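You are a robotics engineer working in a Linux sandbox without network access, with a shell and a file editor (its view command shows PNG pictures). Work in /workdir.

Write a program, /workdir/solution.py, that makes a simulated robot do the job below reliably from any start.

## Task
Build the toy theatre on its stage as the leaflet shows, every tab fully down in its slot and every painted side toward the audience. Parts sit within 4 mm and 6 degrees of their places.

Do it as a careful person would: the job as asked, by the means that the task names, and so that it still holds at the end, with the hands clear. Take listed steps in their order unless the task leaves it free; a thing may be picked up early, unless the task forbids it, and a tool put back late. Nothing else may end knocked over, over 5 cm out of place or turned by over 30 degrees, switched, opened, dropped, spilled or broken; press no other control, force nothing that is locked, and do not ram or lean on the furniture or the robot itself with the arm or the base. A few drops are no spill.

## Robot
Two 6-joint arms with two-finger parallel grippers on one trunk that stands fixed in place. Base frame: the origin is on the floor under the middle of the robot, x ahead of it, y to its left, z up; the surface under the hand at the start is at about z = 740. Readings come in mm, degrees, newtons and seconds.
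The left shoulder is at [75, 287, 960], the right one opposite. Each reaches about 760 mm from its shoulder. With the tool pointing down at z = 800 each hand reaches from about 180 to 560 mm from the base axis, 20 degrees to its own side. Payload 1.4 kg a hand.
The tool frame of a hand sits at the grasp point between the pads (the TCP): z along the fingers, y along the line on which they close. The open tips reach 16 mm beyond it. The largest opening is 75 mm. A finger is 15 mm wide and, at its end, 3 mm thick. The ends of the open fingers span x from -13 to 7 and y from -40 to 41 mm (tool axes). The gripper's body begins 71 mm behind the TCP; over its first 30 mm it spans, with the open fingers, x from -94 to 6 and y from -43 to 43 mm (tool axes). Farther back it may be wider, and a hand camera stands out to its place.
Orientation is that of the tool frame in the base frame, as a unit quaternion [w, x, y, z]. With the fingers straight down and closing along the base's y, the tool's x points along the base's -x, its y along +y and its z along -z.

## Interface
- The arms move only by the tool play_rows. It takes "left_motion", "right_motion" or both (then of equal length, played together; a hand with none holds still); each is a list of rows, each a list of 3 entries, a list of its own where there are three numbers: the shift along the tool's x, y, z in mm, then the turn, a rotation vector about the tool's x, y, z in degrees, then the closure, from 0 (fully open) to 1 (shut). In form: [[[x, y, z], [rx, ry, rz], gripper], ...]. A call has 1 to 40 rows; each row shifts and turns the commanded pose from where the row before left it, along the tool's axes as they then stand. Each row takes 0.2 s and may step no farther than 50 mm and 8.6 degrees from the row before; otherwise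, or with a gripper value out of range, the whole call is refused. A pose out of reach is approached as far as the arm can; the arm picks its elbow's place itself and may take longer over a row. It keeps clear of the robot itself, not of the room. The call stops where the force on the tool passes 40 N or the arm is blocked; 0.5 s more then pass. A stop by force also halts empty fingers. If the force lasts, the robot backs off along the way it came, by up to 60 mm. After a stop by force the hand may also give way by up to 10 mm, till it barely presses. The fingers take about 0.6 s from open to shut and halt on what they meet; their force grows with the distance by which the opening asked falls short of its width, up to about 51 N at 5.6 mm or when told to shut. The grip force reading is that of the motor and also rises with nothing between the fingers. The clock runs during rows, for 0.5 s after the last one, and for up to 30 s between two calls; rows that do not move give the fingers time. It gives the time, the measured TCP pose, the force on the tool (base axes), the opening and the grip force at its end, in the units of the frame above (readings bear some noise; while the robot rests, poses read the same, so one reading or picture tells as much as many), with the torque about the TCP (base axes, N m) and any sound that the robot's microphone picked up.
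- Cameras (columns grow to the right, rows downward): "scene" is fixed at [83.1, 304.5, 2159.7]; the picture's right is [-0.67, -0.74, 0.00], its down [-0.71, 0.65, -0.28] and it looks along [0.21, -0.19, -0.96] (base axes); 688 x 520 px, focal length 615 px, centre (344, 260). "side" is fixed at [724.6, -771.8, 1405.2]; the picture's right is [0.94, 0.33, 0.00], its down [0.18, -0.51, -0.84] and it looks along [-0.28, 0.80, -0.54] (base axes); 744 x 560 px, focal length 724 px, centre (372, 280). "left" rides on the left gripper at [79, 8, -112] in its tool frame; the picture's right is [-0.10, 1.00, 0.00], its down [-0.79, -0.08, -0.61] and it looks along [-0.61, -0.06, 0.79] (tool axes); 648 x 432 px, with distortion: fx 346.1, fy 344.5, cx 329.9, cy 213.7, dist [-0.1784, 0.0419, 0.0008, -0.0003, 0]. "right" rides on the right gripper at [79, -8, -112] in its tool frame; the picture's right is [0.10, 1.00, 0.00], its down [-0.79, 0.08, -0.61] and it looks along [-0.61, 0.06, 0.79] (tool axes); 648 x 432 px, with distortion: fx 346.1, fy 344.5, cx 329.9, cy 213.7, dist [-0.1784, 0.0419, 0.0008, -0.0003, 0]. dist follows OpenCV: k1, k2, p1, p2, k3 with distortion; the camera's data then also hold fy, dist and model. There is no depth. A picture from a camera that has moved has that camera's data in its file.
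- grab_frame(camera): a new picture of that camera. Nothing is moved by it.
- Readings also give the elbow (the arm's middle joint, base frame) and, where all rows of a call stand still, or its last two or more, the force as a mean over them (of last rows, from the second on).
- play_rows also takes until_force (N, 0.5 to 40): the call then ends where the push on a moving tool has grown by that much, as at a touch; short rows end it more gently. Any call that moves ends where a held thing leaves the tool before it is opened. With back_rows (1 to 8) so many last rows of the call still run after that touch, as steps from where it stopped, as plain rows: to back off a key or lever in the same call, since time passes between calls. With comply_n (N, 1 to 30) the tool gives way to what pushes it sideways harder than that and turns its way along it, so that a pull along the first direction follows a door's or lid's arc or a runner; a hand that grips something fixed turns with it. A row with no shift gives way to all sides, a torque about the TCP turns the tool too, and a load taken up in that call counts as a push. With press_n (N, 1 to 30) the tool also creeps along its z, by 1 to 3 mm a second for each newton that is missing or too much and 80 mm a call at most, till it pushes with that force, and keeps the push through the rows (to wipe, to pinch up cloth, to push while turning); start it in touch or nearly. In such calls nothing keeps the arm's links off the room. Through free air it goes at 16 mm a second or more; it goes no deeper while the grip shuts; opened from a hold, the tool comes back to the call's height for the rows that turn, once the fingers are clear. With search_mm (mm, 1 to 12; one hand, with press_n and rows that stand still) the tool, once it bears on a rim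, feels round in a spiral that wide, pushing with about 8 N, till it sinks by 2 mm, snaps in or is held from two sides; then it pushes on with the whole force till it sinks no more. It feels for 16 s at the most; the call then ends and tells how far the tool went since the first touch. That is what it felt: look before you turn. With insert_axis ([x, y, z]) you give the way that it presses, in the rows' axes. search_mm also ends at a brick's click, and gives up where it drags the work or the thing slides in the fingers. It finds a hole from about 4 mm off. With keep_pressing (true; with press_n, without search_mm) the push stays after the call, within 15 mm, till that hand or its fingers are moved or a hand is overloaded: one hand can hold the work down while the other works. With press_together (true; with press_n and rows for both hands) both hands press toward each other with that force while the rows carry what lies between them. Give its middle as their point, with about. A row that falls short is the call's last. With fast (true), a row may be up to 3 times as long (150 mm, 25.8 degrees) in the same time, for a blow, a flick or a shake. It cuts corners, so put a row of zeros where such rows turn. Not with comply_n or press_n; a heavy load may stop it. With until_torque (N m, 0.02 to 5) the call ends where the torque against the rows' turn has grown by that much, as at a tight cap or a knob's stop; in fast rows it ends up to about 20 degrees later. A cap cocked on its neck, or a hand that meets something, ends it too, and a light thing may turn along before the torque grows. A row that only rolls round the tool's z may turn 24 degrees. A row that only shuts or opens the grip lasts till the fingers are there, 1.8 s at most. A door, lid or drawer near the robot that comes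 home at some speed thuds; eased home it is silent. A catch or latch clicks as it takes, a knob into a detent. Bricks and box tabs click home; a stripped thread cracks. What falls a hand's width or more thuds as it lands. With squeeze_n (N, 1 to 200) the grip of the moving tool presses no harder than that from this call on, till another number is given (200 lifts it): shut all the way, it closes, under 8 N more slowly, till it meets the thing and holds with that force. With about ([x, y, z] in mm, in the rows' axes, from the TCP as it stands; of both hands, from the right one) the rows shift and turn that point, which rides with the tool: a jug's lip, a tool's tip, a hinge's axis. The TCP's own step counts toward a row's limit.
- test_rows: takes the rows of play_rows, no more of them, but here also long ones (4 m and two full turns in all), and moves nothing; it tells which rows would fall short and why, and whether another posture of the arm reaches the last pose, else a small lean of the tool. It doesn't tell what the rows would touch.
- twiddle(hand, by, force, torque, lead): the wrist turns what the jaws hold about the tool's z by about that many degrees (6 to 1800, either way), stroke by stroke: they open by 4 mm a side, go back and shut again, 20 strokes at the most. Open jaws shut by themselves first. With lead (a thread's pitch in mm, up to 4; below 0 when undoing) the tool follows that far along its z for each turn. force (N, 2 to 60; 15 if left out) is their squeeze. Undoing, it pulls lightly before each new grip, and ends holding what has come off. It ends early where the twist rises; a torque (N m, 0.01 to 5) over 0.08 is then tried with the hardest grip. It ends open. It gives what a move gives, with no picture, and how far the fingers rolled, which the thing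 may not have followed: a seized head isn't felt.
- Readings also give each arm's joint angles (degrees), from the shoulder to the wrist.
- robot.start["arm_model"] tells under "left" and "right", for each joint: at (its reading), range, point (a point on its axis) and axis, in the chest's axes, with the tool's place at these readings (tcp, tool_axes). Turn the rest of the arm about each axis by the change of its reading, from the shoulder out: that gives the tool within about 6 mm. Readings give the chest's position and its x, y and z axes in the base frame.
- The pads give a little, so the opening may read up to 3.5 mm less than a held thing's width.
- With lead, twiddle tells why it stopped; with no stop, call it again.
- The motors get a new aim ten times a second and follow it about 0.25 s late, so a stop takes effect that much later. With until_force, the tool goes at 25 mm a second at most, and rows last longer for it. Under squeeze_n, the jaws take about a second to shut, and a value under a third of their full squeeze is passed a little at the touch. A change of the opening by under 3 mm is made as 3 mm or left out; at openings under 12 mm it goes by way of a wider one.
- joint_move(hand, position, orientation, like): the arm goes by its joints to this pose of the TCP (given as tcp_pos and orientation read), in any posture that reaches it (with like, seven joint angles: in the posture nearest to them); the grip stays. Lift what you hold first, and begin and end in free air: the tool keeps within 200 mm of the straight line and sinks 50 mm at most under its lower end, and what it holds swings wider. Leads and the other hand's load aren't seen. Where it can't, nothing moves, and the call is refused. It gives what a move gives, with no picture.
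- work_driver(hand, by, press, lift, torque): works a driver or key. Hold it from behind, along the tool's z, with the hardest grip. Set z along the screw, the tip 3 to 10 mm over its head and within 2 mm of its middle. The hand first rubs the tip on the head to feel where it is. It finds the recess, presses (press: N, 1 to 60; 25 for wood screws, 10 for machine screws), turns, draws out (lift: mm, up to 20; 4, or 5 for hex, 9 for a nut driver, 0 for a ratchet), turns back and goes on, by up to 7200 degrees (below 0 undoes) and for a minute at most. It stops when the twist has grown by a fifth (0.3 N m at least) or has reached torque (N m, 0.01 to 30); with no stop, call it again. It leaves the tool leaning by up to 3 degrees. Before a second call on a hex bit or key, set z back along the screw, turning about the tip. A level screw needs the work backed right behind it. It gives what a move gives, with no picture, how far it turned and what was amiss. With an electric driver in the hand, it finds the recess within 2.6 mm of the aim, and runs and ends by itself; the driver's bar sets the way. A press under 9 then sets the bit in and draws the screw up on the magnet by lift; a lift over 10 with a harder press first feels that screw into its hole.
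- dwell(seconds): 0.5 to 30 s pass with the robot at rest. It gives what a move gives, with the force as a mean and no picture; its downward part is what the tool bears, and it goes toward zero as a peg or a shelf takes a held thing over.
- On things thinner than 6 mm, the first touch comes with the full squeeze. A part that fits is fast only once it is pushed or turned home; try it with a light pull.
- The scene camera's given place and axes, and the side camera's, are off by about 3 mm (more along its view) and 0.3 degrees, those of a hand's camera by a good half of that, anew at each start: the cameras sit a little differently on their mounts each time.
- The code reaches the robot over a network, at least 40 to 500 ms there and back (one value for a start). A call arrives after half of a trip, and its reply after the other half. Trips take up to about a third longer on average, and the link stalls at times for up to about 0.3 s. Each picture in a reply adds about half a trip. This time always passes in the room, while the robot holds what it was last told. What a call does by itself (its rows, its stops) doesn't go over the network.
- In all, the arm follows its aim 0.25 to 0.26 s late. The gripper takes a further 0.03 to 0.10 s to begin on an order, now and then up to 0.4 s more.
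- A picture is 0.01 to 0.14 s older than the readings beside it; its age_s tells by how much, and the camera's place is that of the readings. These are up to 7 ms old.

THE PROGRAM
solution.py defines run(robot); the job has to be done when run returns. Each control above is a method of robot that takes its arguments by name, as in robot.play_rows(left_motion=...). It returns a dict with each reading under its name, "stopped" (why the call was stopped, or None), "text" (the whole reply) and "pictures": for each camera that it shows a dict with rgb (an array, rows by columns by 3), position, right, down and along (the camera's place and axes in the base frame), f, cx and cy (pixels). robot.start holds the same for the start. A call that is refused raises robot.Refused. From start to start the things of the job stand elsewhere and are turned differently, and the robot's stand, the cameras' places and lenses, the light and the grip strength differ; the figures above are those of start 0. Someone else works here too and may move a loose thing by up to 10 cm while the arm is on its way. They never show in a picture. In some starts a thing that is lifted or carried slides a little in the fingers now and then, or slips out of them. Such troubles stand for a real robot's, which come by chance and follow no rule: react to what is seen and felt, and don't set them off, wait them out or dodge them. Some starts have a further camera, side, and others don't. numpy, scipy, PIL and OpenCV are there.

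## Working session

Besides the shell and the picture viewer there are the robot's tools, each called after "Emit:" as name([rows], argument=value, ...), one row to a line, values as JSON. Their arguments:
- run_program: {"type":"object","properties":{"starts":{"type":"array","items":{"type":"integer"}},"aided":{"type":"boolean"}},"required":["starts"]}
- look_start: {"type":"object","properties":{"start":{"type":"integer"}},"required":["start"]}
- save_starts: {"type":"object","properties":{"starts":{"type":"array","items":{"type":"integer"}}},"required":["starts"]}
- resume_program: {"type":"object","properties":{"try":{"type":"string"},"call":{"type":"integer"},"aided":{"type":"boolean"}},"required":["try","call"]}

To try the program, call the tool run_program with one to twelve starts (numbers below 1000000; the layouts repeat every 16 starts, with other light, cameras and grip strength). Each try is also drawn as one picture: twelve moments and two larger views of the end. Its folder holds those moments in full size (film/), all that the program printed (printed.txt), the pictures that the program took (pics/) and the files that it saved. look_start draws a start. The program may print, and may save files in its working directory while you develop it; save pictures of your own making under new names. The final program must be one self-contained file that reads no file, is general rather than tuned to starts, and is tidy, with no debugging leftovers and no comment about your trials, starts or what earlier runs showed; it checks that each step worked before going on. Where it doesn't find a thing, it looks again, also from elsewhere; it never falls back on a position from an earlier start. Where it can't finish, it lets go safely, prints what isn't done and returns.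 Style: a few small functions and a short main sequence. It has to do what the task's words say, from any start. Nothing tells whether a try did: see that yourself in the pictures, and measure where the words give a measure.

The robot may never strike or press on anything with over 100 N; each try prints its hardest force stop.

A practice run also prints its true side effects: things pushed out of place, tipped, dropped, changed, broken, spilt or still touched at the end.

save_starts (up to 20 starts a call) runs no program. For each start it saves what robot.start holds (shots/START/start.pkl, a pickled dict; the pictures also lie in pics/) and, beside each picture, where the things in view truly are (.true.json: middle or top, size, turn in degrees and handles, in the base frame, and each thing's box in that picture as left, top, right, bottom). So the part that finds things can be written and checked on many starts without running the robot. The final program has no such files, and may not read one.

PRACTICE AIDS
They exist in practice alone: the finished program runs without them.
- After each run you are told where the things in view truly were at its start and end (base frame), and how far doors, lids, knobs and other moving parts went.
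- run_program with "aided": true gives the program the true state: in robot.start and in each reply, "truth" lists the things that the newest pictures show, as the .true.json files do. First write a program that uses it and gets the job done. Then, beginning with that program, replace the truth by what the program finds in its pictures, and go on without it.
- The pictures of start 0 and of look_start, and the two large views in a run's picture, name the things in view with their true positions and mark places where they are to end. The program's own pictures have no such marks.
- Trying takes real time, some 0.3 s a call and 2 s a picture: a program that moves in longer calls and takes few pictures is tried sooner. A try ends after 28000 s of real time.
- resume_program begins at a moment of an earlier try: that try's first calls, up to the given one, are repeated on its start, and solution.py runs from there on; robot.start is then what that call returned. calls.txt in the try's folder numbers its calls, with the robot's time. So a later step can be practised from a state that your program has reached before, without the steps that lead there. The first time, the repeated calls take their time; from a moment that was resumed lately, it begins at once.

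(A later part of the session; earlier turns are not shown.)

```bash
cd /workdir; cat kin.py; cat vis.py; cat lib1.py; cat solution.py
```

```text
import numpy as np, pickle
from scipy.spatial.transform import Rotation as Rot
np.set_printoptions(precision=2,suppress=True,linewidth=200)
def rotm(v): return Rot.from_rotvec(np.radians(v)).as_matrix()
def rotv(R): return np.degrees(Rot.from_matrix(R).as_rotvec())
def quat(q): return Rot.from_quat([q[1],q[2],q[3],q[0]]).as_matrix()
DOWN=np.diag([-1.,1,-1])
IDX=[0,1,3,4,5,6]
def rod(a,t):
    K=np.array([[0,-a[2],a[1]],[a[2],0,-a[0]],[-a[1],a[0],0]]); return np.eye(3)+np.sin(t)*K+(1-np.cos(t))*K@K
class Kin:
    def __init__(s,start,name):
        m=start['arm_model'][name]; c=np.array(start['chest position'])
        s.q0=np.array(m['at'])[IDX]; s.lim=np.array(m['range'])[IDX]
        s.pt=np.array(m['point'])[IDX]+c; s.ax=np.array(m['axis'])[IDX]; s.ax/=np.linalg.norm(s.ax,axis=1)[:,None]
        s.p0=np.array(m['tcp'])+c; s.R0=np.array(m['tool_axes']).T
    def fk(s,q,full=False):
        R=np.eye(3);t=np.zeros(3);P=[];A=[]
        for i in range(6):
            P.append(R@s.pt[i]+t);A.append(R@s.ax[i])
            Ri=rod(s.ax[i],np.radians(q[i]-s.q0[i])); t=t+R@(s.pt[i]-Ri@s.pt[i]); R=R@Ri
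        p=R@s.p0+t
        if full: return p,R@s.R0,np.array(P),np.array(A)
        return p,R@s.R0
    def ik(s,p,R,q,it=60,margin=0):
        q=np.array(q,float)
        for k in range(it):
            pc,Rc,P,A=s.fk(q,True)
            e=np.r_[p-pc,200*np.radians(rotv(R@Rc.T))]
            if np.linalg.norm(e)<0.05: break
            J=np.vstack([np.cross(A,pc-P).T,200*A.T])
            dq=np.degrees(np.linalg.solve(J.T@J+30*np.eye(6),J.T@e))
            dq*=min(1,20/np.abs(dq).max())
            q=np.clip(q+dq,s.lim[:,0]+margin,s.lim[:,1]-margin)
        return q,np.linalg.norm(e)
def ry(a): c,s=np.cos(np.radians(a)),np.sin(np.radians(a)); return np.array([[c,0,s],[0,1,0],[-s,0,c]])
def rz(a): c,s=np.cos(np.radians(a)),np.sin(np.radians(a)); return np.array([[c,-s,0],[s,c,0],[0,0,1]])
def rx(a): c,s=np.cos(np.radians(a)),np.sin(np.radians(a)); return np.array([[1,0,0],[0,c,-s],[0,s,c]])
def fk(q,s):
    R=rz(-s*q[0]);p=np.array([60,300*s,960.])+R@[20,0,0]
    R=R@ry(q[1]);p=p+R@[0,0,264];R=R@ry(q[2]);p=p+R@[-60,0,245];R=R@ry(q[3]);p=p+R@[0,0,74]
    R=R@rx(-s*(q[4]-90))@rz(-s*q[5]); return p+R@[44,0,166.3],R
def ik(p,R,s):
    W=p-R@[44,0,166.3]-[60,300*s,960]; th=np.degrees(np.arctan2(W[1],W[0])); M=rz(-th)@R; W=rz(-th)@W
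    pitch=np.degrees(np.arctan2(M[0,2],M[2,2]))%360; M=ry(-pitch)@M
    b=np.degrees(np.arctan2(-M[1,2],M[2,2])); M=rx(-b)@M; roll=np.degrees(np.arctan2(M[1,0],M[0,0]))
    V=W-ry(pitch)@[0,0,74]-[20,0,0]; d=np.hypot(V[0],V[2]); l=np.hypot(60,245)
    ce=(d*d-264**2-l*l)/(2*264*l); e=np.arccos(np.clip(ce,-1,1))
    q1=np.degrees(np.arctan2(V[0],V[2])-np.arctan2(l*np.sin(e),264+l*np.cos(e))); q2=np.degrees(e+np.arctan2(60,245))
    return np.array([-s*th,q1,q2,pitch-q1-q2,90-s*b,-s*roll]),264+l-d
import numpy as np, cv2, pickle
from scipy.ndimage import map_coordinates, gaussian_filter
from scipy.optimize import least_squares
from kin import *
def pose(p=(0,0,0),R=None):
    T=np.eye(4); T[:3,3]=p
    if R is not None: T[:3,:3]=R
    return T
def twist(x): return pose(x[:3],rotm(x[3:6]))
def untwist(T): return np.r_[T[:3,3],rotv(T[:3,:3])]
inv=np.linalg.inv
def ap(T,P): return np.asarray(P,float)@T[:3,:3].T+T[:3,3]
def campose(c):
    R=np.array([c['right'],c['down'],c['along']]).T; u,_,v=np.linalg.svd(R); return pose(c['position'],u@v)
def proj(c,Pc):
    x,y=Pc[...,0]/Pc[...,2],Pc[...,1]/Pc[...,2]
    if 'dist' in c:
        k1,k2,p1,p2,k3=c['dist']; r=x*x+y*y; s=1+k1*r+k2*r*r+k3*r**3
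        x,y=x*s+2*p1*x*y+p2*(r+2*x*x),y*s+p1*(r+2*y*y)+2*p2*x*y
    return np.stack([c['f']*x+c['cx'],c.get('fy',c['f'])*y+c['cy']],-1)
def rectify(c,T,o,a,b,na,nb):
    "T: camera pose in the frame; image rows along b, columns along a"
    A,B=np.meshgrid(np.arange(na),np.arange(nb)); P=np.array(o,float)+A[...,None]*np.array(a,float)+B[...,None]*np.array(b,float)
    Pc=ap(inv(T),P); uv=proj(c,Pc).astype('f4'); uv[Pc[...,2]<10]=-9
    return cv2.remap(c['rgb'],uv[...,0],uv[...,1],cv2.INTER_CUBIC)
SLOTS={'backdrop':(86,0,122.8),'bridge':(58,0,62.8),'orange':(58,84,38.8),'pink':(58,-84,38.8),'gondola':(30,0,52.8),'wave':(2,0,72.8),
 'f1':(-26,54,20.8),'f2':(-26,18,20.8),'f3':(-26,-18,20.8),'f4':(-26,-54,20.8),'cl':(-54,96.6,26.8),'cr':(-54,-96.6,26.8),'kl':(-82,116,10.6),'kr':(-82,-116,10.6)}
def rect(x,y,a,b,z=0): return np.array([[x-a/2,y-b/2,z],[x+a/2,y-b/2,z],[x+a/2,y+b/2,z],[x-a/2,y+b/2,z]])
def samples(poly,n,closed=True):
    P=[];D=[]
    for k,(a,b) in enumerate(zip(poly,np.roll(poly,-1,0) if closed else poly[1:])):
        m=n[k] if hasattr(n,'__len__') else n
        L=np.linalg.norm(b-a); e=min(1.5/L,.3)
        for t in (np.linspace(e,1-e,m) if m>1 else [.5]*m): P.append(a+(b-a)*t);D.append((b-a)/L)
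    return np.array(P),np.array(D)
def stage_model(x):
    Ps,Ds,K=[],[],[]
    for i,(k,(a,b,l)) in enumerate(SLOTS.items()):
        w=(l if k[0]=='k' else 5.4)
        p,d=samples(rect(a+x[4*i],b+x[4*i+1],w+x[4*i+2],l+x[4*i+3]),[3,int(l/5)+1]*2);Ps.append(p);Ds.append(d);K+=[0]*len(p)
    p,d=samples(rect(0,0,200+x[-2],270+x[-3]),[25,30]*2);Ps.append(p);Ds.append(d);K+=[1]*len(p)
    p,d=samples(np.array([[x[-1]-10.2,-133,0],[x[-1]-10.2,133,0.]]),40,False);Ps.append(p);Ds.append(d);K+=[2]*len(p)
    return np.vstack(Ps),np.vstack(Ds),np.array(K)
def find_edges(c,T,P,D,r,K=None):
    "T frame->camera"
    u=proj(c,ap(T,P)); t=proj(c,ap(T,P+D*.5))-u; t/=np.linalg.norm(t,axis=1)[:,None]; n=np.c_[-t[:,1],t[:,0]]
    s=np.arange(-r-1.5,r+1.6,.5)
    g=u[:,None,None]+s[None,:,None,None]*n[:,None,None]+np.array([-1,0,1.])[None,None,:,None]*t[:,None,None]
    g=g.reshape(len(P),-1,2).astype('f4')
    pr=cv2.remap(c['rgb'].astype('f4'),g[...,0],g[...,1],cv2.INTER_CUBIC).reshape(len(P),len(s),3,3).mean(2)
    d=pr[:,3:]-pr[:,:-3]; so=(s[3:]+s[:-3])/2
    sc=np.linalg.norm(d,axis=2)
    if K is not None:
        sc=np.where(K[:,None]==0,d.sum(2)/1.73,sc); sc=np.where(K[:,None]==1,-d.sum(2)/1.73,sc)
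    w=sc*np.exp(-.5*(so/r)**2); i=np.clip(w.argmax(1),1,len(so)-2); j=np.arange(len(P))
    a,b,e=sc[j,i-1],sc[j,i],sc[j,i+1]; off=so[i]+.5*np.clip(.5*(a-e)/np.minimum(a-2*b+e,-1e-3),-1,1)
    h,wd=c['rgb'].shape[:2]
    ok=(b>14)&(u[:,0]>4)&(u[:,0]<wd-5)&(u[:,1]>4)&(u[:,1]<h-5)&(ap(T,P)[:,2]>20)
    return u+off[:,None]*n,n,ok
def fit(c,T,P,D,K,rs=(8,6,4,3,2,2)):
    for r in rs:
        m,n,ok=find_edges(c,T,P,D,r,K)
        f=lambda x:((proj(c,ap(T@twist(x),P[ok]))-m[ok])*n[ok]).sum(1)
        s=least_squares(f,np.zeros(6),loss='cauchy',f_scale=r/6); T=T@twist(s.x)
    return T,np.sum(abs(s.fun)<.6),np.median(abs(s.fun))
def top_view(s=1.5):
    im=np.zeros((int(200/s),int(270/s),3),'f4'); X,Y=np.meshgrid(100-(np.arange(im.shape[0])+.5)*s,135-(np.arange(im.shape[1])+.5)*s,indexing='ij')
    im[:]=(.62,.44,.25); im[X>-10.2]=(.18,.45,.5)
    for k,(a,b,l) in SLOTS.items(): im[(abs(X-a)<(l/2 if k[0]=='k' else 2.7))&(abs(Y-b)<l/2)]=.05
    return im
def coarse(c,C,s=1.5,m=40):
    "C camera pose in stage frame"
    t=top_view(s);best=(-9,)
    hp=lambda a:np.clip(a.sum(2)/(cv2.GaussianBlur(a.sum(2),(0,0),5)+1e-3+.1*a.mean())-1,-.7,.2)
    for yaw in np.arange(-6,6.1,1.5):
        Ti=twist([0,0,0,0,0,yaw])
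        im=rectify(c,inv(Ti)@C,[100+(m-.5)*s,135+(m-.5)*s,0],[0,-s,0],[-s,0,0],t.shape[1]+2*m,t.shape[0]+2*m).astype('f4')/255
        r=cv2.matchTemplate(cv2.GaussianBlur(hp(im),(0,0),1),hp(t),cv2.TM_CCOEFF_NORMED); _,v,_,(i,j)=cv2.minMaxLoc(r)
        if v>best[0]: best=(v,Ti@pose([-(j-m)*s,-(i-m)*s,0]))
    return inv(best[1])@C,best[0]
import numpy as np, pickle, time
from scipy.spatial.transform import Rotation as Rot
np.set_printoptions(precision=2,suppress=True,linewidth=200)
def rotm(v): return Rot.from_rotvec(np.radians(v)).as_matrix()
def rotv(R): return np.degrees(Rot.from_matrix(R).as_rotvec())
def quat(q): return Rot.from_quat([q[1],q[2],q[3],q[0]]).as_matrix()
DOWN=np.diag([-1.,1,-1]);IDX=[0,1,3,4,5,6]
LIM=np.array([[-148,173],[-88,118],[2,175],[-88,88],[2,178],[-118,118.]])
def ry(a): c,s=np.cos(np.radians(a)),np.sin(np.radians(a)); return np.array([[c,0,s],[0,1,0],[-s,0,c]])
def rz(a): c,s=np.cos(np.radians(a)),np.sin(np.radians(a)); return np.array([[c,-s,0],[s,c,0],[0,0,1]])
def rx(a): c,s=np.cos(np.radians(a)),np.sin(np.radians(a)); return np.array([[1,0,0],[0,c,-s],[0,s,c]])
def fk(q,s):
    R=rz(-s*q[0]);p=np.array([60,300*s,960.])+R@[20,0,0]
    R=R@ry(q[1]);p=p+R@[0,0,264];R=R@ry(q[2]);p=p+R@[-60,0,245];R=R@ry(q[3]);p=p+R@[0,0,74]
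    R=R@rx(-s*(q[4]-90))@rz(-s*q[5]); return p+R@[44,0,166.3],R
def ik(p,R,s):
    W=p-R@[44,0,166.3]-[60,300*s,960]; th=np.degrees(np.arctan2(W[1],W[0])); M=rz(-th)@R; W=rz(-th)@W
    pitch=np.degrees(np.arctan2(M[0,2],M[2,2]))%360; M=ry(-pitch)@M
    b=np.degrees(np.arctan2(-M[1,2],M[2,2])); M=rx(-b)@M; roll=np.degrees(np.arctan2(M[1,0],M[0,0]))
    V=W-ry(pitch)@[0,0,74]-[20,0,0]; d=np.hypot(V[0],V[2]); l=np.hypot(60,245)
    ce=(d*d-264**2-l*l)/(2*264*l); e=np.arccos(np.clip(ce,-1,1))
    q1=np.degrees(np.arctan2(V[0],V[2])-np.arctan2(l*np.sin(e),264+l*np.cos(e))); q2=np.degrees(e+np.arctan2(60,245))
    return np.array([-s*th,q1,q2,pitch-q1-q2,90-s*b,-s*roll]),264+l-d
class Arm:
    def __init__(s,robot,name):
        s.robot=robot; s.name=name; s.s=1 if name=='left' else -1; s.take(robot.start); s.cp,s.cR=s.p.copy(),s.R.copy(); s.g=0
    def take(s,r):
        s.r=r; n=s.name
        s.p=np.array(r[n+'_tcp_pos'],float); s.R=quat(r[n+'_orientation']); s.f=np.array(r[n+'_wrist_force']); s.w=r[n+'_grip_width']; s.q=ik(s.p,s.R,s.s)[0]
    def play(s,Q,**kw):
        rows=[]
        for q in Q:
            assert (q>LIM[:,0]).all() and (q<LIM[:,1]).all(),q
            p,R=fk(q,s.s); rows.append([(s.cR.T@(p-s.cp)).tolist(),rotv(s.cR.T@R).tolist(),s.g]); s.cp,s.cR=p,R
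        for i in range(0,len(rows),40):
            r=s.robot.play_rows(**{s.name+'_motion':rows[i:i+40]},**kw); s.take(r)
            assert not r['stopped'],r['stopped']
    def cq(s): return ik(s.cp,s.cR,s.s)[0]
    def go(s,p,R=None,g=None,step=35,hold=1,**kw):
        R=s.cR if R is None else R; s.g=s.g if g is None else g; p=np.array(p,float)
        rv=rotv(s.cR.T@R); n=max(1,int(np.ceil(max(np.linalg.norm(p-s.cp)/step,np.linalg.norm(rv)/7))));Q=[]
        for t in np.arange(1,n+1)/n:
            q,sl=ik(s.cp+(p-s.cp)*t,s.cR@rotm(rv*t),s.s); assert sl>1,(p,sl); Q.append(q)
        s.play(Q+[Q[-1]]*hold,**kw)
import numpy as np, pickle, time
from scipy.spatial.transform import Rotation as Rot
np.set_printoptions(precision=2,suppress=True,linewidth=200)
def rotm(v): return Rot.from_rotvec(np.radians(v)).as_matrix()
def rotv(R): return np.degrees(Rot.from_matrix(R).as_rotvec())
def quat(q): return Rot.from_quat([q[1],q[2],q[3],q[0]]).as_matrix()
DOWN=np.diag([-1.,1,-1]);IDX=[0,1,3,4,5,6]
LIM=np.array([[-148,173],[-88,118],[2,175],[-88,88],[2,178],[-118,118.]])
def ry(a): c,s=np.cos(np.radians(a)),np.sin(np.radians(a)); return np.array([[c,0,s],[0,1,0],[-s,0,c]])
def rz(a): c,s=np.cos(np.radians(a)),np.sin(np.radians(a)); return np.array([[c,-s,0],[s,c,0],[0,0,1]])
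def rx(a): c,s=np.cos(np.radians(a)),np.sin(np.radians(a)); return np.array([[1,0,0],[0,c,-s],[0,s,c]])
def fk(q,s):
    R=rz(-s*q[0]);p=np.array([60,300*s,960.])+R@[20,0,0]
    R=R@ry(q[1]);p=p+R@[0,0,264];R=R@ry(q[2]);p=p+R@[-60,0,245];R=R@ry(q[3]);p=p+R@[0,0,74]
    R=R@rx(-s*(q[4]-90))@rz(-s*q[5]); return p+R@[44,0,166.3],R
def ik(p,R,s):
    W=p-R@[44,0,166.3]-[60,300*s,960]; th=np.degrees(np.arctan2(W[1],W[0])); M=rz(-th)@R; W=rz(-th)@W
    pitch=np.degrees(np.arctan2(M[0,2],M[2,2]))%360; M=ry(-pitch)@M
    b=np.degrees(np.arctan2(-M[1,2],M[2,2])); M=rx(-b)@M; roll=np.degrees(np.arctan2(M[1,0],M[0,0]))
    V=W-ry(pitch)@[0,0,74]-[20,0,0]; d=np.hypot(V[0],V[2]); l=np.hypot(60,245)
    ce=(d*d-264**2-l*l)/(2*264*l); e=np.arccos(np.clip(ce,-1,1))
    q1=np.degrees(np.arctan2(V[0],V[2])-np.arctan2(l*np.sin(e),264+l*np.cos(e))); q2=np.degrees(e+np.arctan2(60,245))
    return np.array([-s*th,q1,q2,pitch-q1-q2,90-s*b,-s*roll]),264+l-d
class Arm:
    def __init__(s,robot,name):
        s.robot=robot; s.name=name; s.s=1 if name=='left' else -1; s.take(robot.start); s.cp,s.cR=s.p.copy(),s.R.copy(); s.g=0
    def take(s,r):
        s.r=r; n=s.name
        s.p=np.array(r[n+'_tcp_pos'],float); s.R=quat(r[n+'_orientation']); s.f=np.array(r[n+'_wrist_force']); s.w=r[n+'_grip_width']; s.q=ik(s.p,s.R,s.s)[0]
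    def play(s,Q,**kw):
        rows=[]
        for q in Q:
            assert (q>LIM[:,0]).all() and (q<LIM[:,1]).all(),q
            p,R=fk(q,s.s); rows.append([(s.cR.T@(p-s.cp)).tolist(),rotv(s.cR.T@R).tolist(),s.g]); s.cp,s.cR=p,R
        for i in range(0,len(rows),40):
            r=s.robot.play_rows(**{s.name+'_motion':rows[i:i+40]},**kw); s.take(r)
            assert not r['stopped'],r['stopped']
    def cq(s): return ik(s.cp,s.cR,s.s)[0]
    def go(s,p,R=None,g=None,step=35,hold=1,**kw):
        R=s.cR if R is None else R; s.g=s.g if g is None else g; p=np.array(p,float)
        rv=rotv(s.cR.T@R); n=max(1,int(np.ceil(max(np.linalg.norm(p-s.cp)/step,np.linalg.norm(rv)/7))));Q=[]
        for t in np.arange(1,n+1)/n:
            q,sl=ik(s.cp+(p-s.cp)*t,s.cR@rotm(rv*t),s.s); assert sl>1,(p,sl); Q.append(q)
        s.play(Q+[Q[-1]]*hold,**kw)
def run(robot):
    t0=time.time()
    L=Arm(robot,'left');Rr=Arm(robot,'right');log=[]
    def shot(A):
        r=robot.grab_frame(camera=A.name); log.append(dict(name=A.name,pic=r['pictures'][A.name],L=(L.p,L.R,L.w,L.q),R=(Rr.p,Rr.R,Rr.w,Rr.q)))
    Rr.go([300,-380,980]);
    L.go([400,130,930],rx(-20)@rz(-90)@DOWN)
    L.go([450,50,850],step=15); q0=L.cq()
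    def rep(tag): print(tag,L.q-q0,np.array(L.r['left_joint angles'])[IDX]-q0,L.p-fk(q0,1)[0],L.f,L.r['time'])
    rep('start')
    for i in range(4): L.play([q0]*2); rep('hold')
    A=np.array([.3,.8,.65,.35,.5,.5])
    for pre,per,a0,a1,n in ((2,1,2.2,.5,12),(-2,1,2.2,.5,12),(2,2,1.6,.3,8),(-2,2,1.6,.3,8),(2,2,1.2,.2,12),(-2,2,1.2,.2,12)):
        L.play([q0+pre*.5,q0+pre,q0+pre]);L.play([q0+pre*.5,q0]);rep('before')
        Q=[]
        for i,a in enumerate(np.linspace(a0,a1,n)): Q+=[q0+A*a*(-1)**i]*per
        L.play(Q+[q0]); rep('dither%d'%per)
    for trial in range(4):
        tgt=np.array([450,50,850.])+np.random.RandomState(trial).randn(3)*3
        for i in range(6):
            L.go(L.cp+(tgt-L.p),hold=0); print('servo',trial,L.p-tgt,L.cp-tgt,rotv(L.R@L.cR.T))
    print('real',time.time()-t0)
    L.go([400,130,930])
    # gripper portraits: the left hand seen by the right camera
    L.go([400,130,930],DOWN); Rr.go([330,-120,900],rx(38)@rz(90)@DOWN); shot(Rr)
    L.go(L.cp,g=.96,hold=5); shot(Rr)
    L.go(L.cp,rz(-88)@DOWN); shot(Rr)
    L.go(L.cp,g=0,hold=5); shot(Rr)
    L.go(L.cp,rz(45)@DOWN); shot(Rr)
    L.go([400,130,850],DOWN,g=.96,hold=5); shot(Rr)
    L.go([400,130,850],rz(-88)@DOWN); shot(Rr)
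    for g in (0,.2,.4,.6,.8,.9,.96,1):
        L.go(L.cp,g=g,hold=5); shot(L)
    print('real',time.time()-t0)
    pickle.dump((dict(robot.start),log),open('log.pkl','wb'))
    L.go([400,130,930],DOWN)
    r=robot.play_rows(left_motion=[[[0,0,-40],[0,0,0],1]]*6); print(r['text'][-700:], r['stopped'], [k for k in r if not k.startswith(('left_','right_'))])
```

View /workdir/start0/pics/000_side.png

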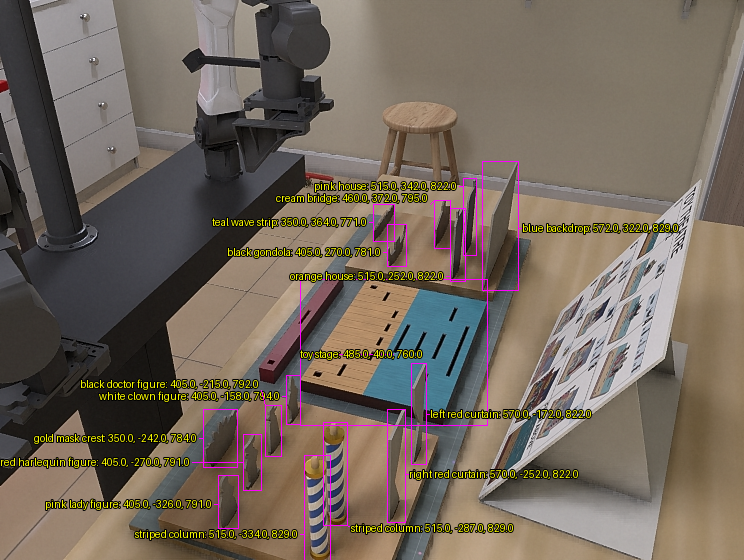

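```bash
cd /workdir; ls runs/008_start13 runs/008_start13/pics v; python3 -c "
import pickle,numpy as np,cv2
st,log=pickle.load(open('runs/008_start13/log.pkl','rb'))
ims=[l['pic']['rgb'] for l in log]
a=np.vstack([np.hstack(ims[0:2]),np.hstack(ims[2:4]),np.hstack(ims[5:7])])
cv2.imwrite('v/a.png',a[...,::-1])
b=np.vstack([np.hstack([ims[7],ims[9]]),np.hstack([ims[11],ims[13]])])
cv2.imwrite('v/b.png',b[...,::-1])
"
```

```text
runs/008_start13:
calls.txt
film
film.png
log.pkl
pics
printed.txt
solution.py

runs/008_start13/pics:
000_left.json
000_left.png
000_right.json
000_right.png
000_scene.json
000_scene.png
000_side.json
000_side.png
065_right.json
065_right.png
068_right.json
068_right.png
070_right.json
070_right.png
073_right.json
073_right.png
075_right.json
075_right.png
078_right.json
078_right.png
080_right.json
080_right.png
083_left.json
083_left.png
085_left.json
085_left.png
087_left.json
087_left.png
090_left.json
090_left.png
092_left.json
092_left.png
094_left.json
094_left.png
097_left.json
097_left.png
099_left.json
099_left.png

v:
a.png
all_left.png
all_scene.png
all_side.png
b.png
left.png
right.png
```

View /workdir/v/a.png

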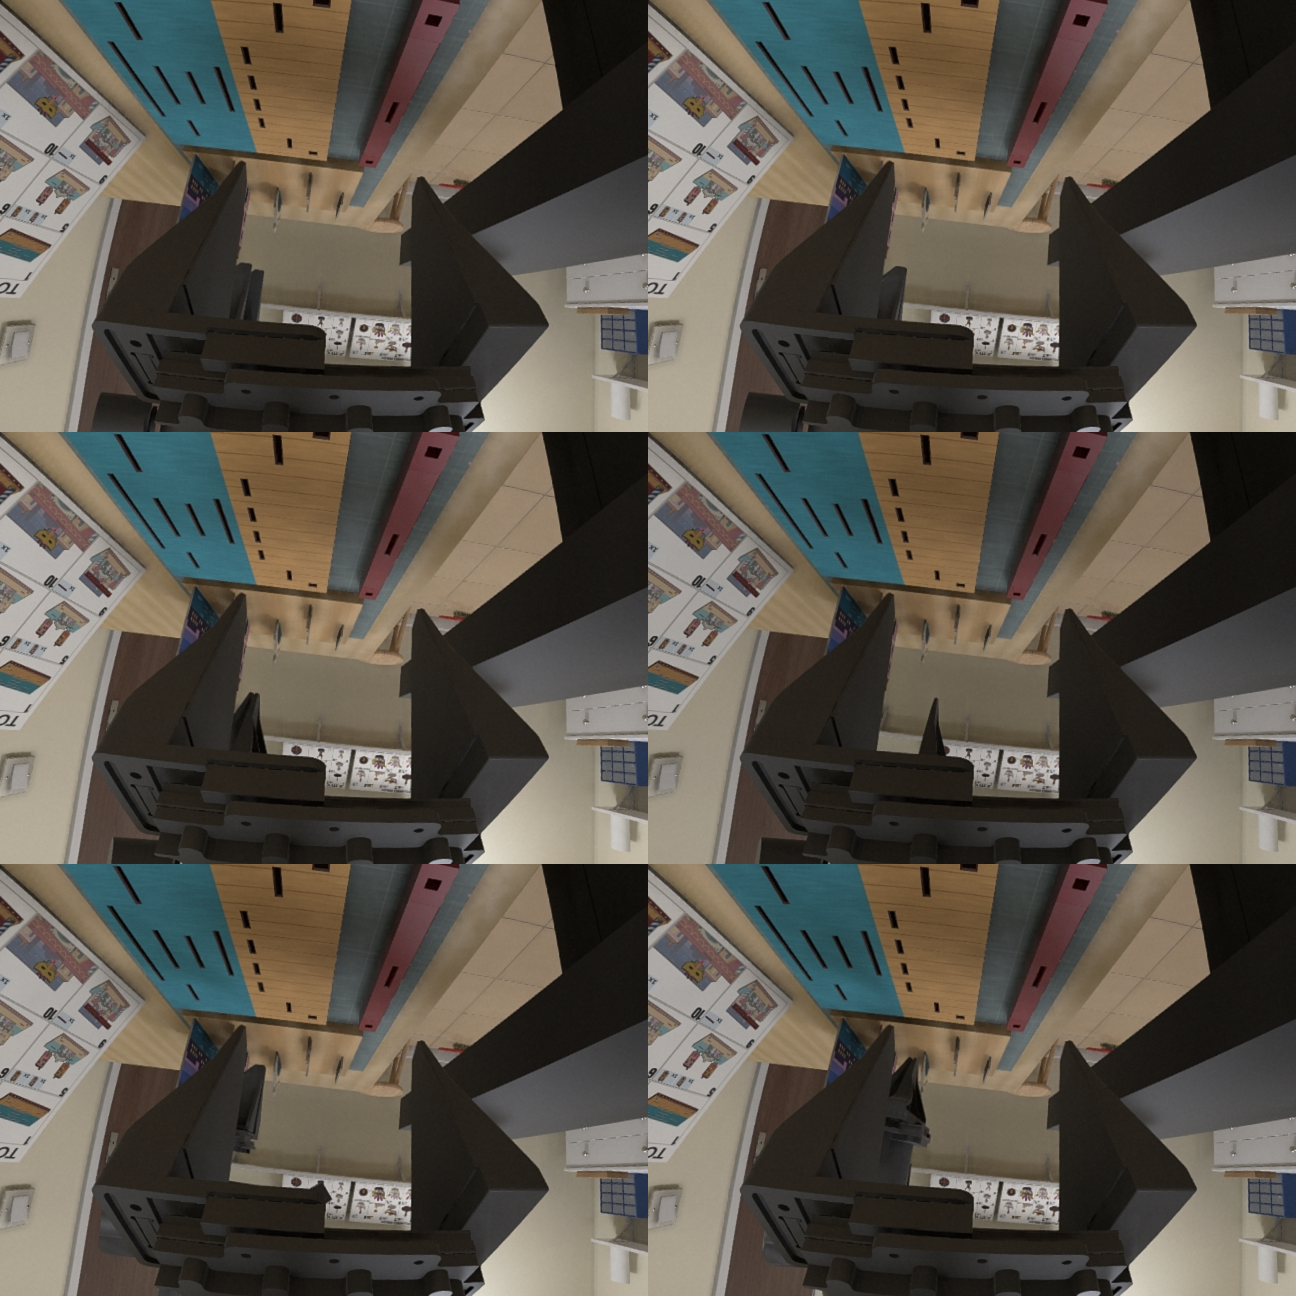

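View /workdir/v/b.png

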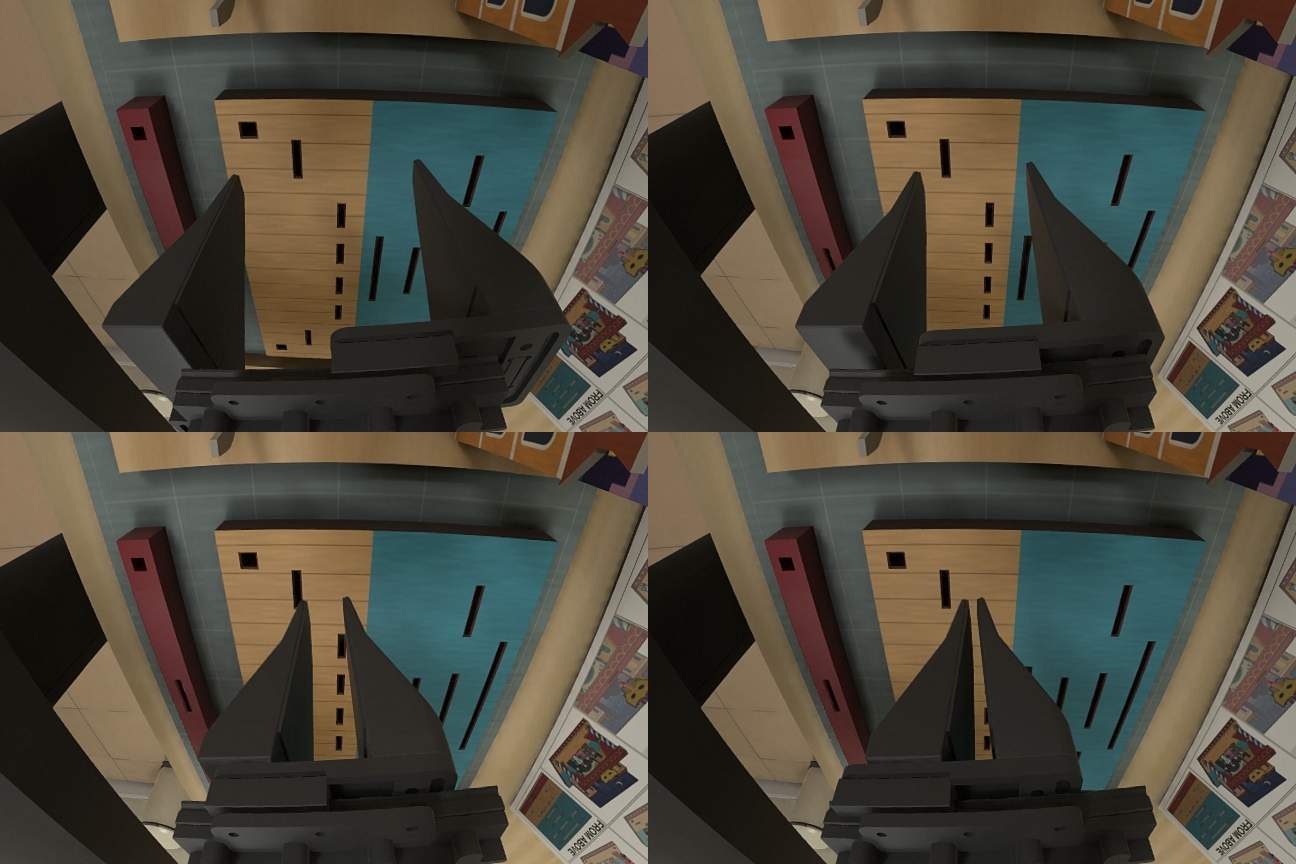

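```bash
cd /workdir
cat t10.py; python3 -c "
import pickle,numpy as np,cv2
st,log=pickle.load(open('runs/005_start13/log.pkl','rb'))
cam=pickle.load(open('cam13.pkl','rb'))
print(type(cam),len(cam),len(log),log[0].keys())
ims=[l['pic']['rgb'] for l in log]
a=np.vstack([np.hstack(ims[15:17]),np.hstack(ims[17:19]),np.hstack(ims[19:21])])
cv2.imwrite('v/a.png',a[...,::-1])
a=np.vstack([np.hstack(ims[34:36]),np.hstack(ims[36:38]),np.hstack(ims[38:40])])
cv2.imwrite('v/b.png',a[...,::-1])
"
```

```text
from vis import *
st,log=pickle.load(open('runs/005_start13/log.pkl','rb'))
data=pickle.load(open('cal13.pkl','rb'))
S0=pose([431,18,771],rotm([0,0,-.7]));CAM={}
for name,sg,idx in (('left',1,range(21)),('right',-1,range(21,42))):
    HE=inv(pose(st[name+'_tcp_pos'],quat(st[name+'_orientation'])))@campose(st['pictures'][name])
    Q=[ik(*(lambda T:(T[:3,3],T[:3,:3]))(campose(log[i]['pic'])@inv(HE)),sg)[0] for i in idx]
    def pred(x,q): return inv(S0@twist([x[0],x[1],0,0,0,x[2]]))@pose(*fk(q+x[3:9],sg))@twist(x[9:15])@HE
    def f(x): return np.r_[np.concatenate([untwist(T@pred(x,q))/[.7,.7,.7,.15,.15,.15] for (qm,T,Tm),q in zip(data[name],Q)]),x[:3]/[.5,.5,.3],x[3:9]/3,x[9:15]/[1.5,1.5,1.5,.2,.2,.2]]
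    x=least_squares(f,np.zeros(15)).x;print(x)
    for i,q in zip(idx,Q): CAM[i]=pred(x,q)
    for i,(qm,T,Tm) in zip(idx,data[name]): CAM[i]=inv(T)
pickle.dump(CAM,open('cam13.pkl','wb'))
def top(i,y0):
    im=rectify(log[i]['pic'],CAM[i],[140,y0,0],[0,-.5,0],[-.5,0,0],640,680)[...,::-1].copy(); im=cv2.convertScaleAbs(im,alpha=1.5)
    for X in range(-200,141,20): cv2.line(im,(0,(140-X)*2),(8,(140-X)*2),(0,255,255));cv2.putText(im,str(X),(9,(140-X)*2+4),0,.35,(0,255,255))
    for Y in range(y0-320,y0+1,20): cv2.line(im,((y0-Y)*2,0),((y0-Y)*2,8),(0,255,255));cv2.putText(im,str(Y),((y0-Y)*2-12,20),0,.33,(0,255,255))
    return im
cv2.imwrite('v/a.png',np.vstack([np.hstack([top(15,440),top(16,440),top(14,440)]),np.hstack([top(21,-120),top(34,-120),top(35,-120)])]))
<class 'dict'> 42 42 dict_keys(['name', 'cp', 'cR', 'r', 'pic'])
```

View /workdir/v/a.png

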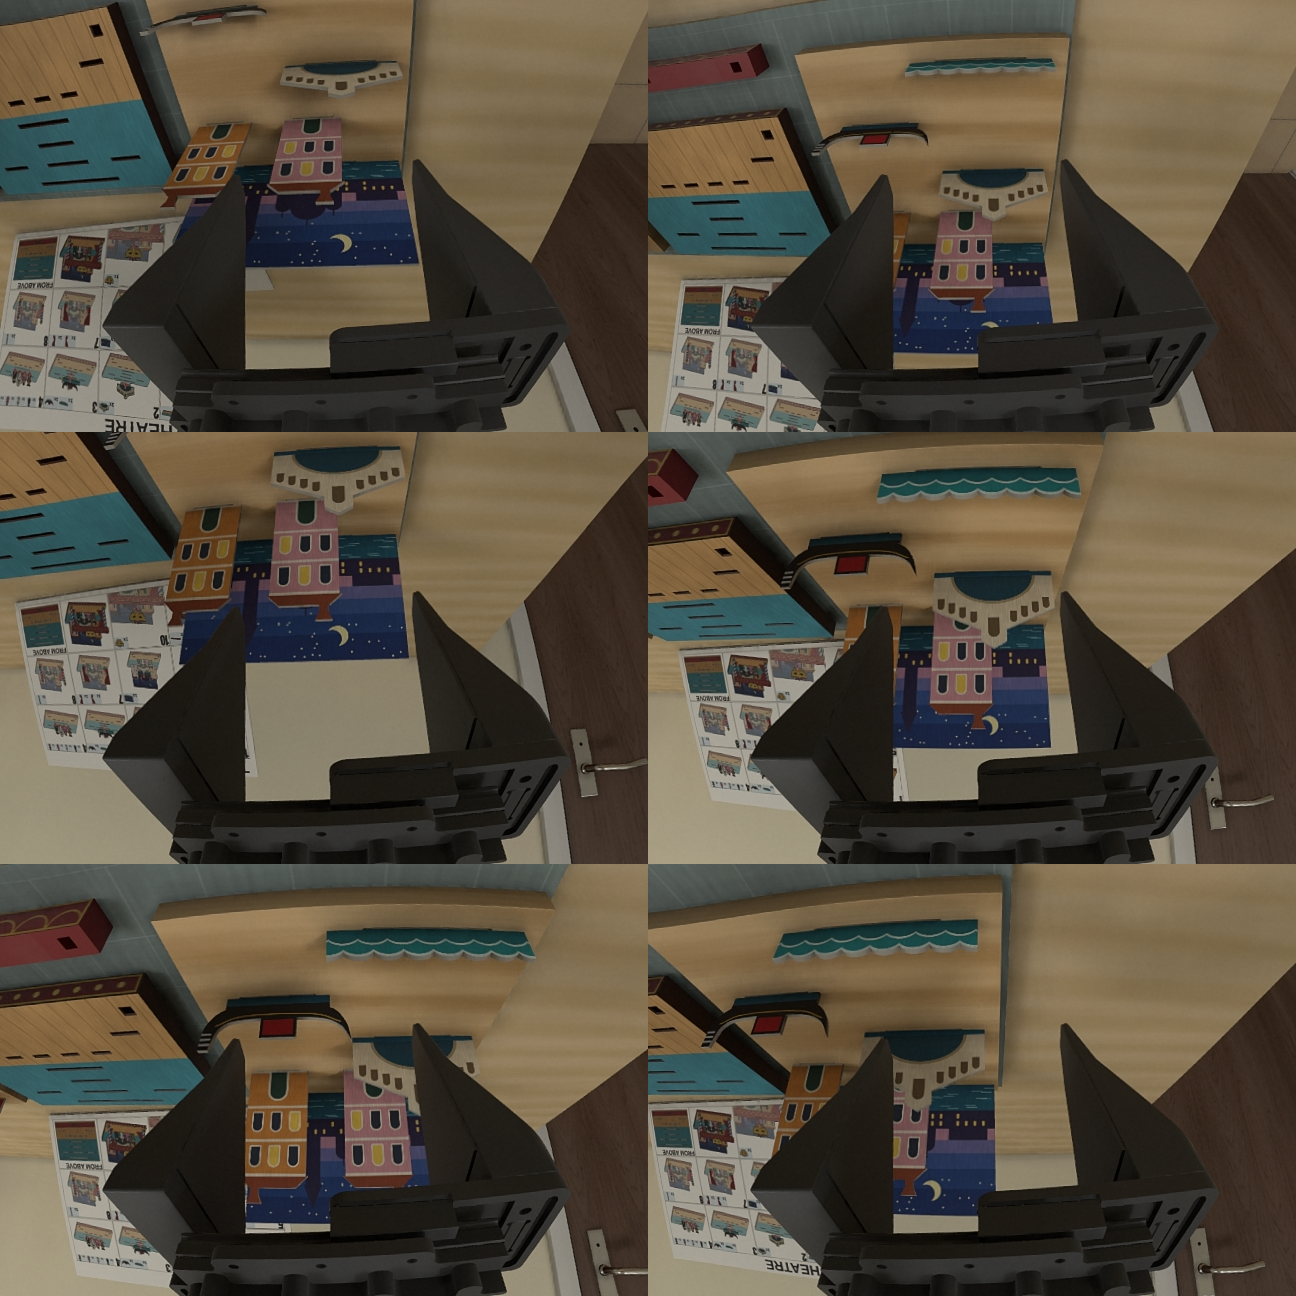

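View /workdir/v/b.png

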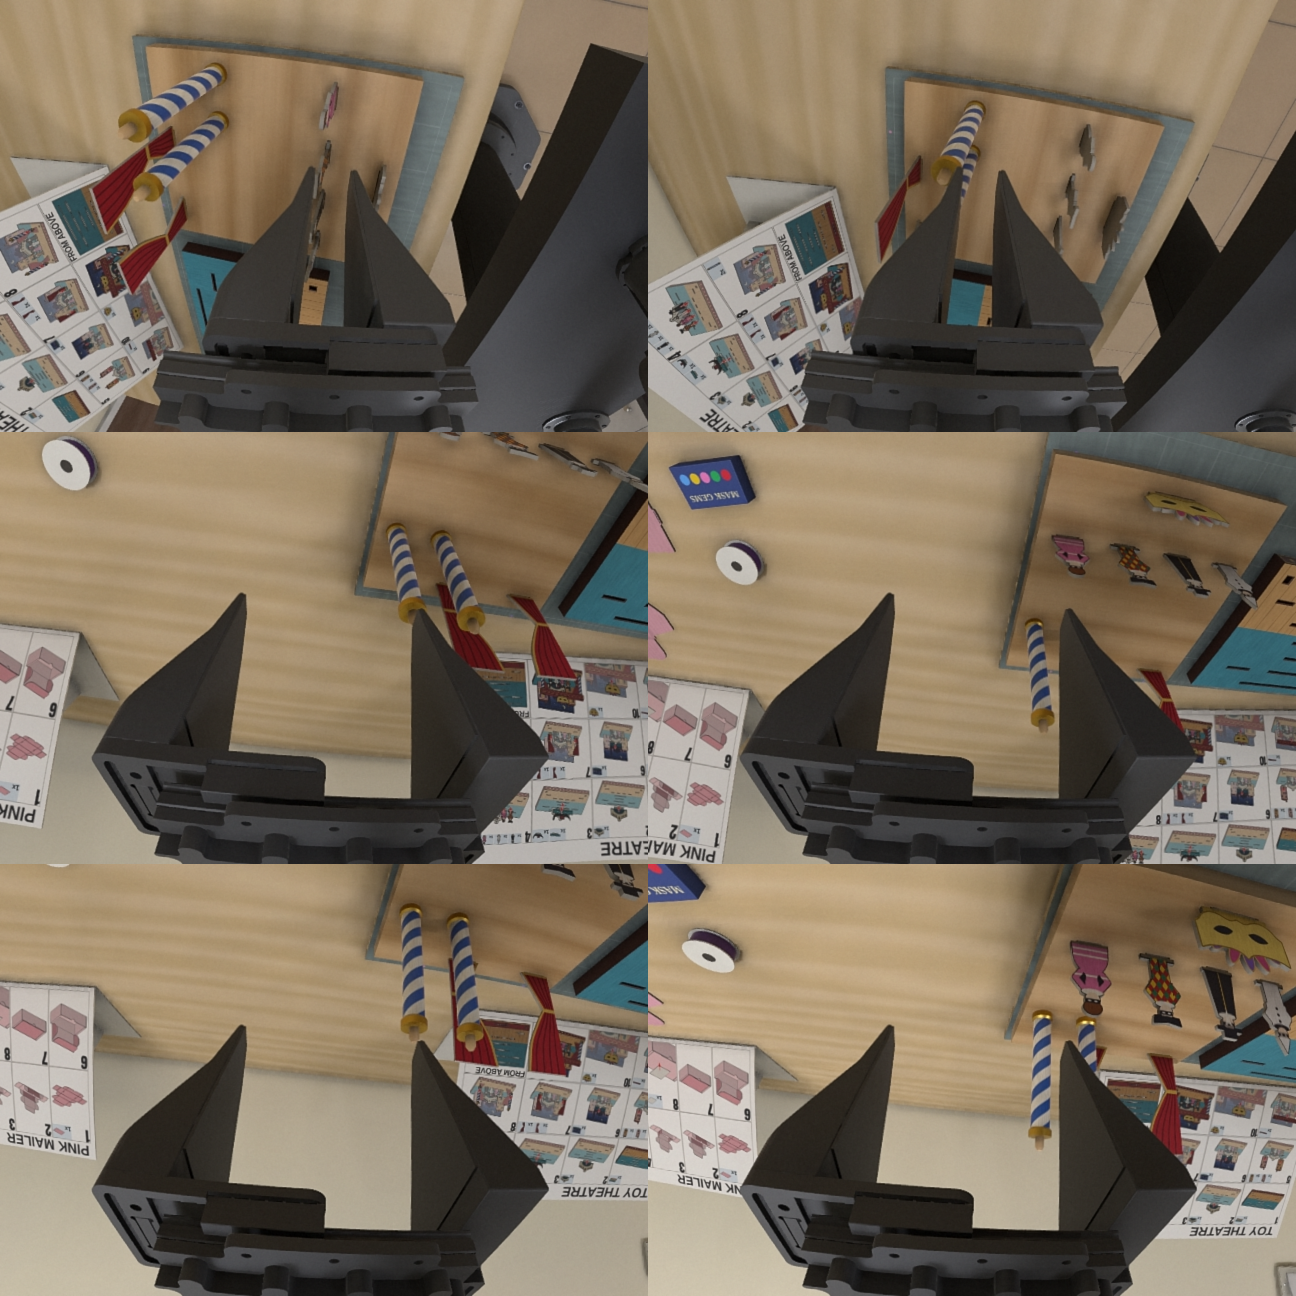

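```bash
cd /workdir; python3 -c "
import json,glob
f=glob.glob('shots/13/pics/*scene*.true.json')[0]
d=json.load(open(f))
print(json.dumps(d)[:3500])
for s in range(16):
    d=json.load(open(glob.glob('shots/%d/pics/*scene*.true.json'%s)[0]))
    t=d if isinstance(d,list) else d.get('things',d)
    print(s,[x for x in t if 'stage' in x['name']][0])
" | cut -c1-3500
```

```text
{"time_s": 0.0, "things": [{"name": "toy stage", "centre": [431.0, 18.0, 760.0], "size": [270.0, 200.0, 22.0], "yaw": -91.0, "tilt": 0, "foot_top_z": [749.0, 771.0], "box": [268, 244, 418, 359]}, {"name": "cream bridge", "centre": [411.0, 351.0, 795.0], "size": [100.0, 3.0, 82.0], "yaw": -91.0, "tilt": 0, "foot_top_z": [753.0, 836.0], "box": [486, 260, 542, 275]}, {"name": "black gondola", "centre": [354.0, 249.0, 781.0], "size": [101.0, 3.0, 54.0], "yaw": -91.0, "tilt": 0, "foot_top_z": [754.0, 808.0], "box": [432, 241, 484, 252]}, {"name": "teal wave strip", "centre": [300.0, 344.0, 771.0], "size": [114.0, 3.0, 34.0], "yaw": -91.0, "tilt": 0, "foot_top_z": [753.0, 788.0], "box": [470, 212, 530, 223]}, {"name": "red harlequin figure", "centre": [346.0, -291.0, 791.0], "size": [30.0, 3.0, 74.0], "yaw": -91.0, "tilt": 0, "foot_top_z": [754.0, 828.0], "box": [164, 263, 186, 275]}, {"name": "pink lady figure", "centre": [345.0, -347.0, 791.0], "size": [29.0, 3.0, 75.0], "yaw": -91.0, "tilt": 1, "foot_top_z": [753.0, 829.0], "box": [136, 266, 156, 278]}, {"name": "white clown figure", "centre": [348.0, -179.0, 794.0], "size": [29.0, 3.0, 81.0], "yaw": -91.0, "tilt": 1, "foot_top_z": [753.0, 835.0], "box": [225, 257, 244, 270]}, {"name": "black doctor figure", "centre": [347.0, -235.0, 792.0], "size": [29.0, 3.0, 76.0], "yaw": -91.0, "tilt": 1, "foot_top_z": [753.0, 830.0], "box": [195, 261, 215, 273]},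 {"name": "orange house", "centre": [464.0, 230.0, 822.0], "size": [60.0, 3.0, 137.0], "yaw": -91.0, "tilt": 0, "foot_top_z": [754.0, 891.0], "box": [439, 287, 479, 307]}, {"name": "pink house", "centre": [465.0, 320.0, 822.0], "size": [59.0, 3.0, 137.0], "yaw": -91.0, "tilt": 0, "foot_top_z": [754.0, 891.0], "box": [486, 281, 530, 303]}, {"name": "blue backdrop", "centre": [522.0, 299.0, 829.0], "size": [216.0, 3.0, 150.0], "yaw": -91.0, "tilt": 2, "foot_top_z": [754.0, 904.0], "box": [438, 309, 574, 336]}, {"name": "left red curtain", "centre": [512.0, -195.0, 822.0], "size": [45.0, 3.0, 136.0], "yaw": -91.0, "tilt": 1, "foot_top_z": [753.0, 890.0], "box": [208, 339, 244, 355]}, {"name": "right red curtain", "centre": [511.0, -275.0, 822.0], "size": [46.0, 3.0, 136.0], "yaw": -91.0, "tilt": 1, "foot_top_z": [753.0, 890.0], "box": [161, 343, 196, 360]}, {"name": "gold mask crest", "centre": [291.0, -262.0, 784.0], "size": [71.0, 3.0, 60.0], "yaw": -91.0, "tilt": 0, "foot_top_z": [754.0, 814.0], "box": [169, 237, 208, 248]}, {"name": "striped column", "centre": [456.0, -309.0, 829.0], "size": [21.0, 21.0, 150.0], "yaw": -91.0, "tilt": 0, "foot_top_z": [754.0, 904.0], "box": [147, 309, 176, 336]}, {"name": "striped column", "centre": [455.0, -356.0, 829.0], "size": [21.0, 21.0, 150.0], "yaw": -91.0, "tilt": 0, "foot_top_z": [754.0, 904.0], "box": [119, 312, 151, 338]}]}
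0 {'name': 'toy stage', 'centre': [485.0, 40.0, 760.0], 'size': [270.0, 200.0, 22.0], 'yaw': -90.0, 'tilt': 0, 'foot_top_z': [749.0, 771.0], 'box': [245, 170, 385, 302]}
1 {'name': 'toy stage', 'centre': [388.0, 21.0, 760.0], 'size': [270.0, 200.0, 22.0], 'yaw': -91.0, 'tilt': 0, 'foot_top_z': [749.0, 771.0], 'box': [281, 241, 439, 389]}
2 {'name': 'toy stage', 'centre': [490.0, -4.0, 760.0], 'size': [270.0, 200.0, 22.0], 'yaw': -90.0, 'tilt': 0, 'foot_top_z': [749.0, 771.0], 'box': [206, 163, 384, 339]}
3 {'name': 'toy stage', 'centre': [392.0, 112.0, 760.0], 'size': [270.0, 200.0, 22.0], 'yaw': -89.0, 'tilt': 0, 'foot_top_z': [749.0, 771.0], 'box': [262, 275, 415, 403]}
4 {'name': 'toy stage', 'centre': [388.0, 46.0, 760.0], 'size': [270.0, 200.0, 22.0], 'yaw': -91.0, 'tilt': 0, 'foot_top_z': [749.0, 771.0], 'box': [270, 249, 424, 373]}
5 {'name': 'toy stage', 'centre': [446.0, -85.0, 760.0], 'size': [270.0, 200.0, 22.0], 'yaw': -90.0, 'tilt': 0, 'foot_top_z': [749.0, 771.0], 'box': [270, 241, 439, 404]}
6 {'name': 'toy stage', 'centre': [429.0, 57.0, 760.0], 'size': [270.0, 200.0, 22.0], 'yaw': -90.0, 'tilt': 0, 'foot_top_z': [749.0, 771.0], 'box': [276, 175, 392, 302]}
7 {'name': 'toy stage', 'centre': [480.0, 154.0, 760.0], 'size': [270.0, 200.0, 22.0], 'yaw': -90.0, 'tilt': 0, 'foot_top_z': [749.0, 771.0], 'box': [236, 198, 380, 319]}
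8 {'name': 'toy stage', 'centre': [484.0, 132.0, 760.0], 'size': [270.0, 200.0, 22.0], 'yaw': -90.0, 'tilt': 0, 'foot_top_z': [749.0, 771.0], 'box': [230, 154, 376, 261]}
9 {'name': 'toy stage', 'centre': [439.0, -2.0, 760.0], 'size': [270.0, 200.0, 22.0], 'yaw': -91.0, 'tilt': 0, 'foot_top_z': [749.0, 771.0], 'box': [254, 235, 436, 403]}
10 {'name': 'toy stage', 'centre': [523.0, 52.0, 760.0], 'size': [270.0, 200.0, 22.0], 'yaw': -90.0, 'tilt': 0, 'foot_top_z': [749.0, 771.0], 'box': [294, 208, 448, 338]}
11 {'name': 'toy stage', 'centre': [439.0, 112.0, 760.0], 'size': [270.0, 200.0, 22.0], 'yaw': -90.0, 'tilt': 0, 'foot_top_z': [749.0, 771.0], 'box': [225, 236, 365, 366]}
12 {'name': 'toy stage', 'centre': [529.0, 111.0, 760.0], 'size': [270.0, 200.0, 22.0], 'yaw': -89.0, 'tilt': 0, 'foot_top_z': [749.0, 771.0], 'box': [216, 172, 368, 307]}
13 {'name': 'toy stage', 'centre': [431.0, 18.0, 760.0], 'size': [270.0, 200.0, 22.0], 'yaw': -91.0, 'tilt': 0, 'foot_top_z': [749.0, 771.0], 'box': [268, 244, 418, 359]}
14 {'name': 'toy stage', 'centre': [386.0, 22.0, 760.0], 'size': [270.0, 200.0, 22.0], 'yaw': -89.0, 'tilt': 0, 'foot_top_z': [749.0, 771.0], 'box': [276, 250, 439, 397]}
15 {'name': 'toy stage', 'centre': [377.0, 71.0, 760.0], 'size': [270.0, 200.0, 22.0], 'yaw': -89.0, 'tilt': 0, 'foot_top_z': [749.0, 771.0], 'box': [274, 226, 424, 340]}
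```

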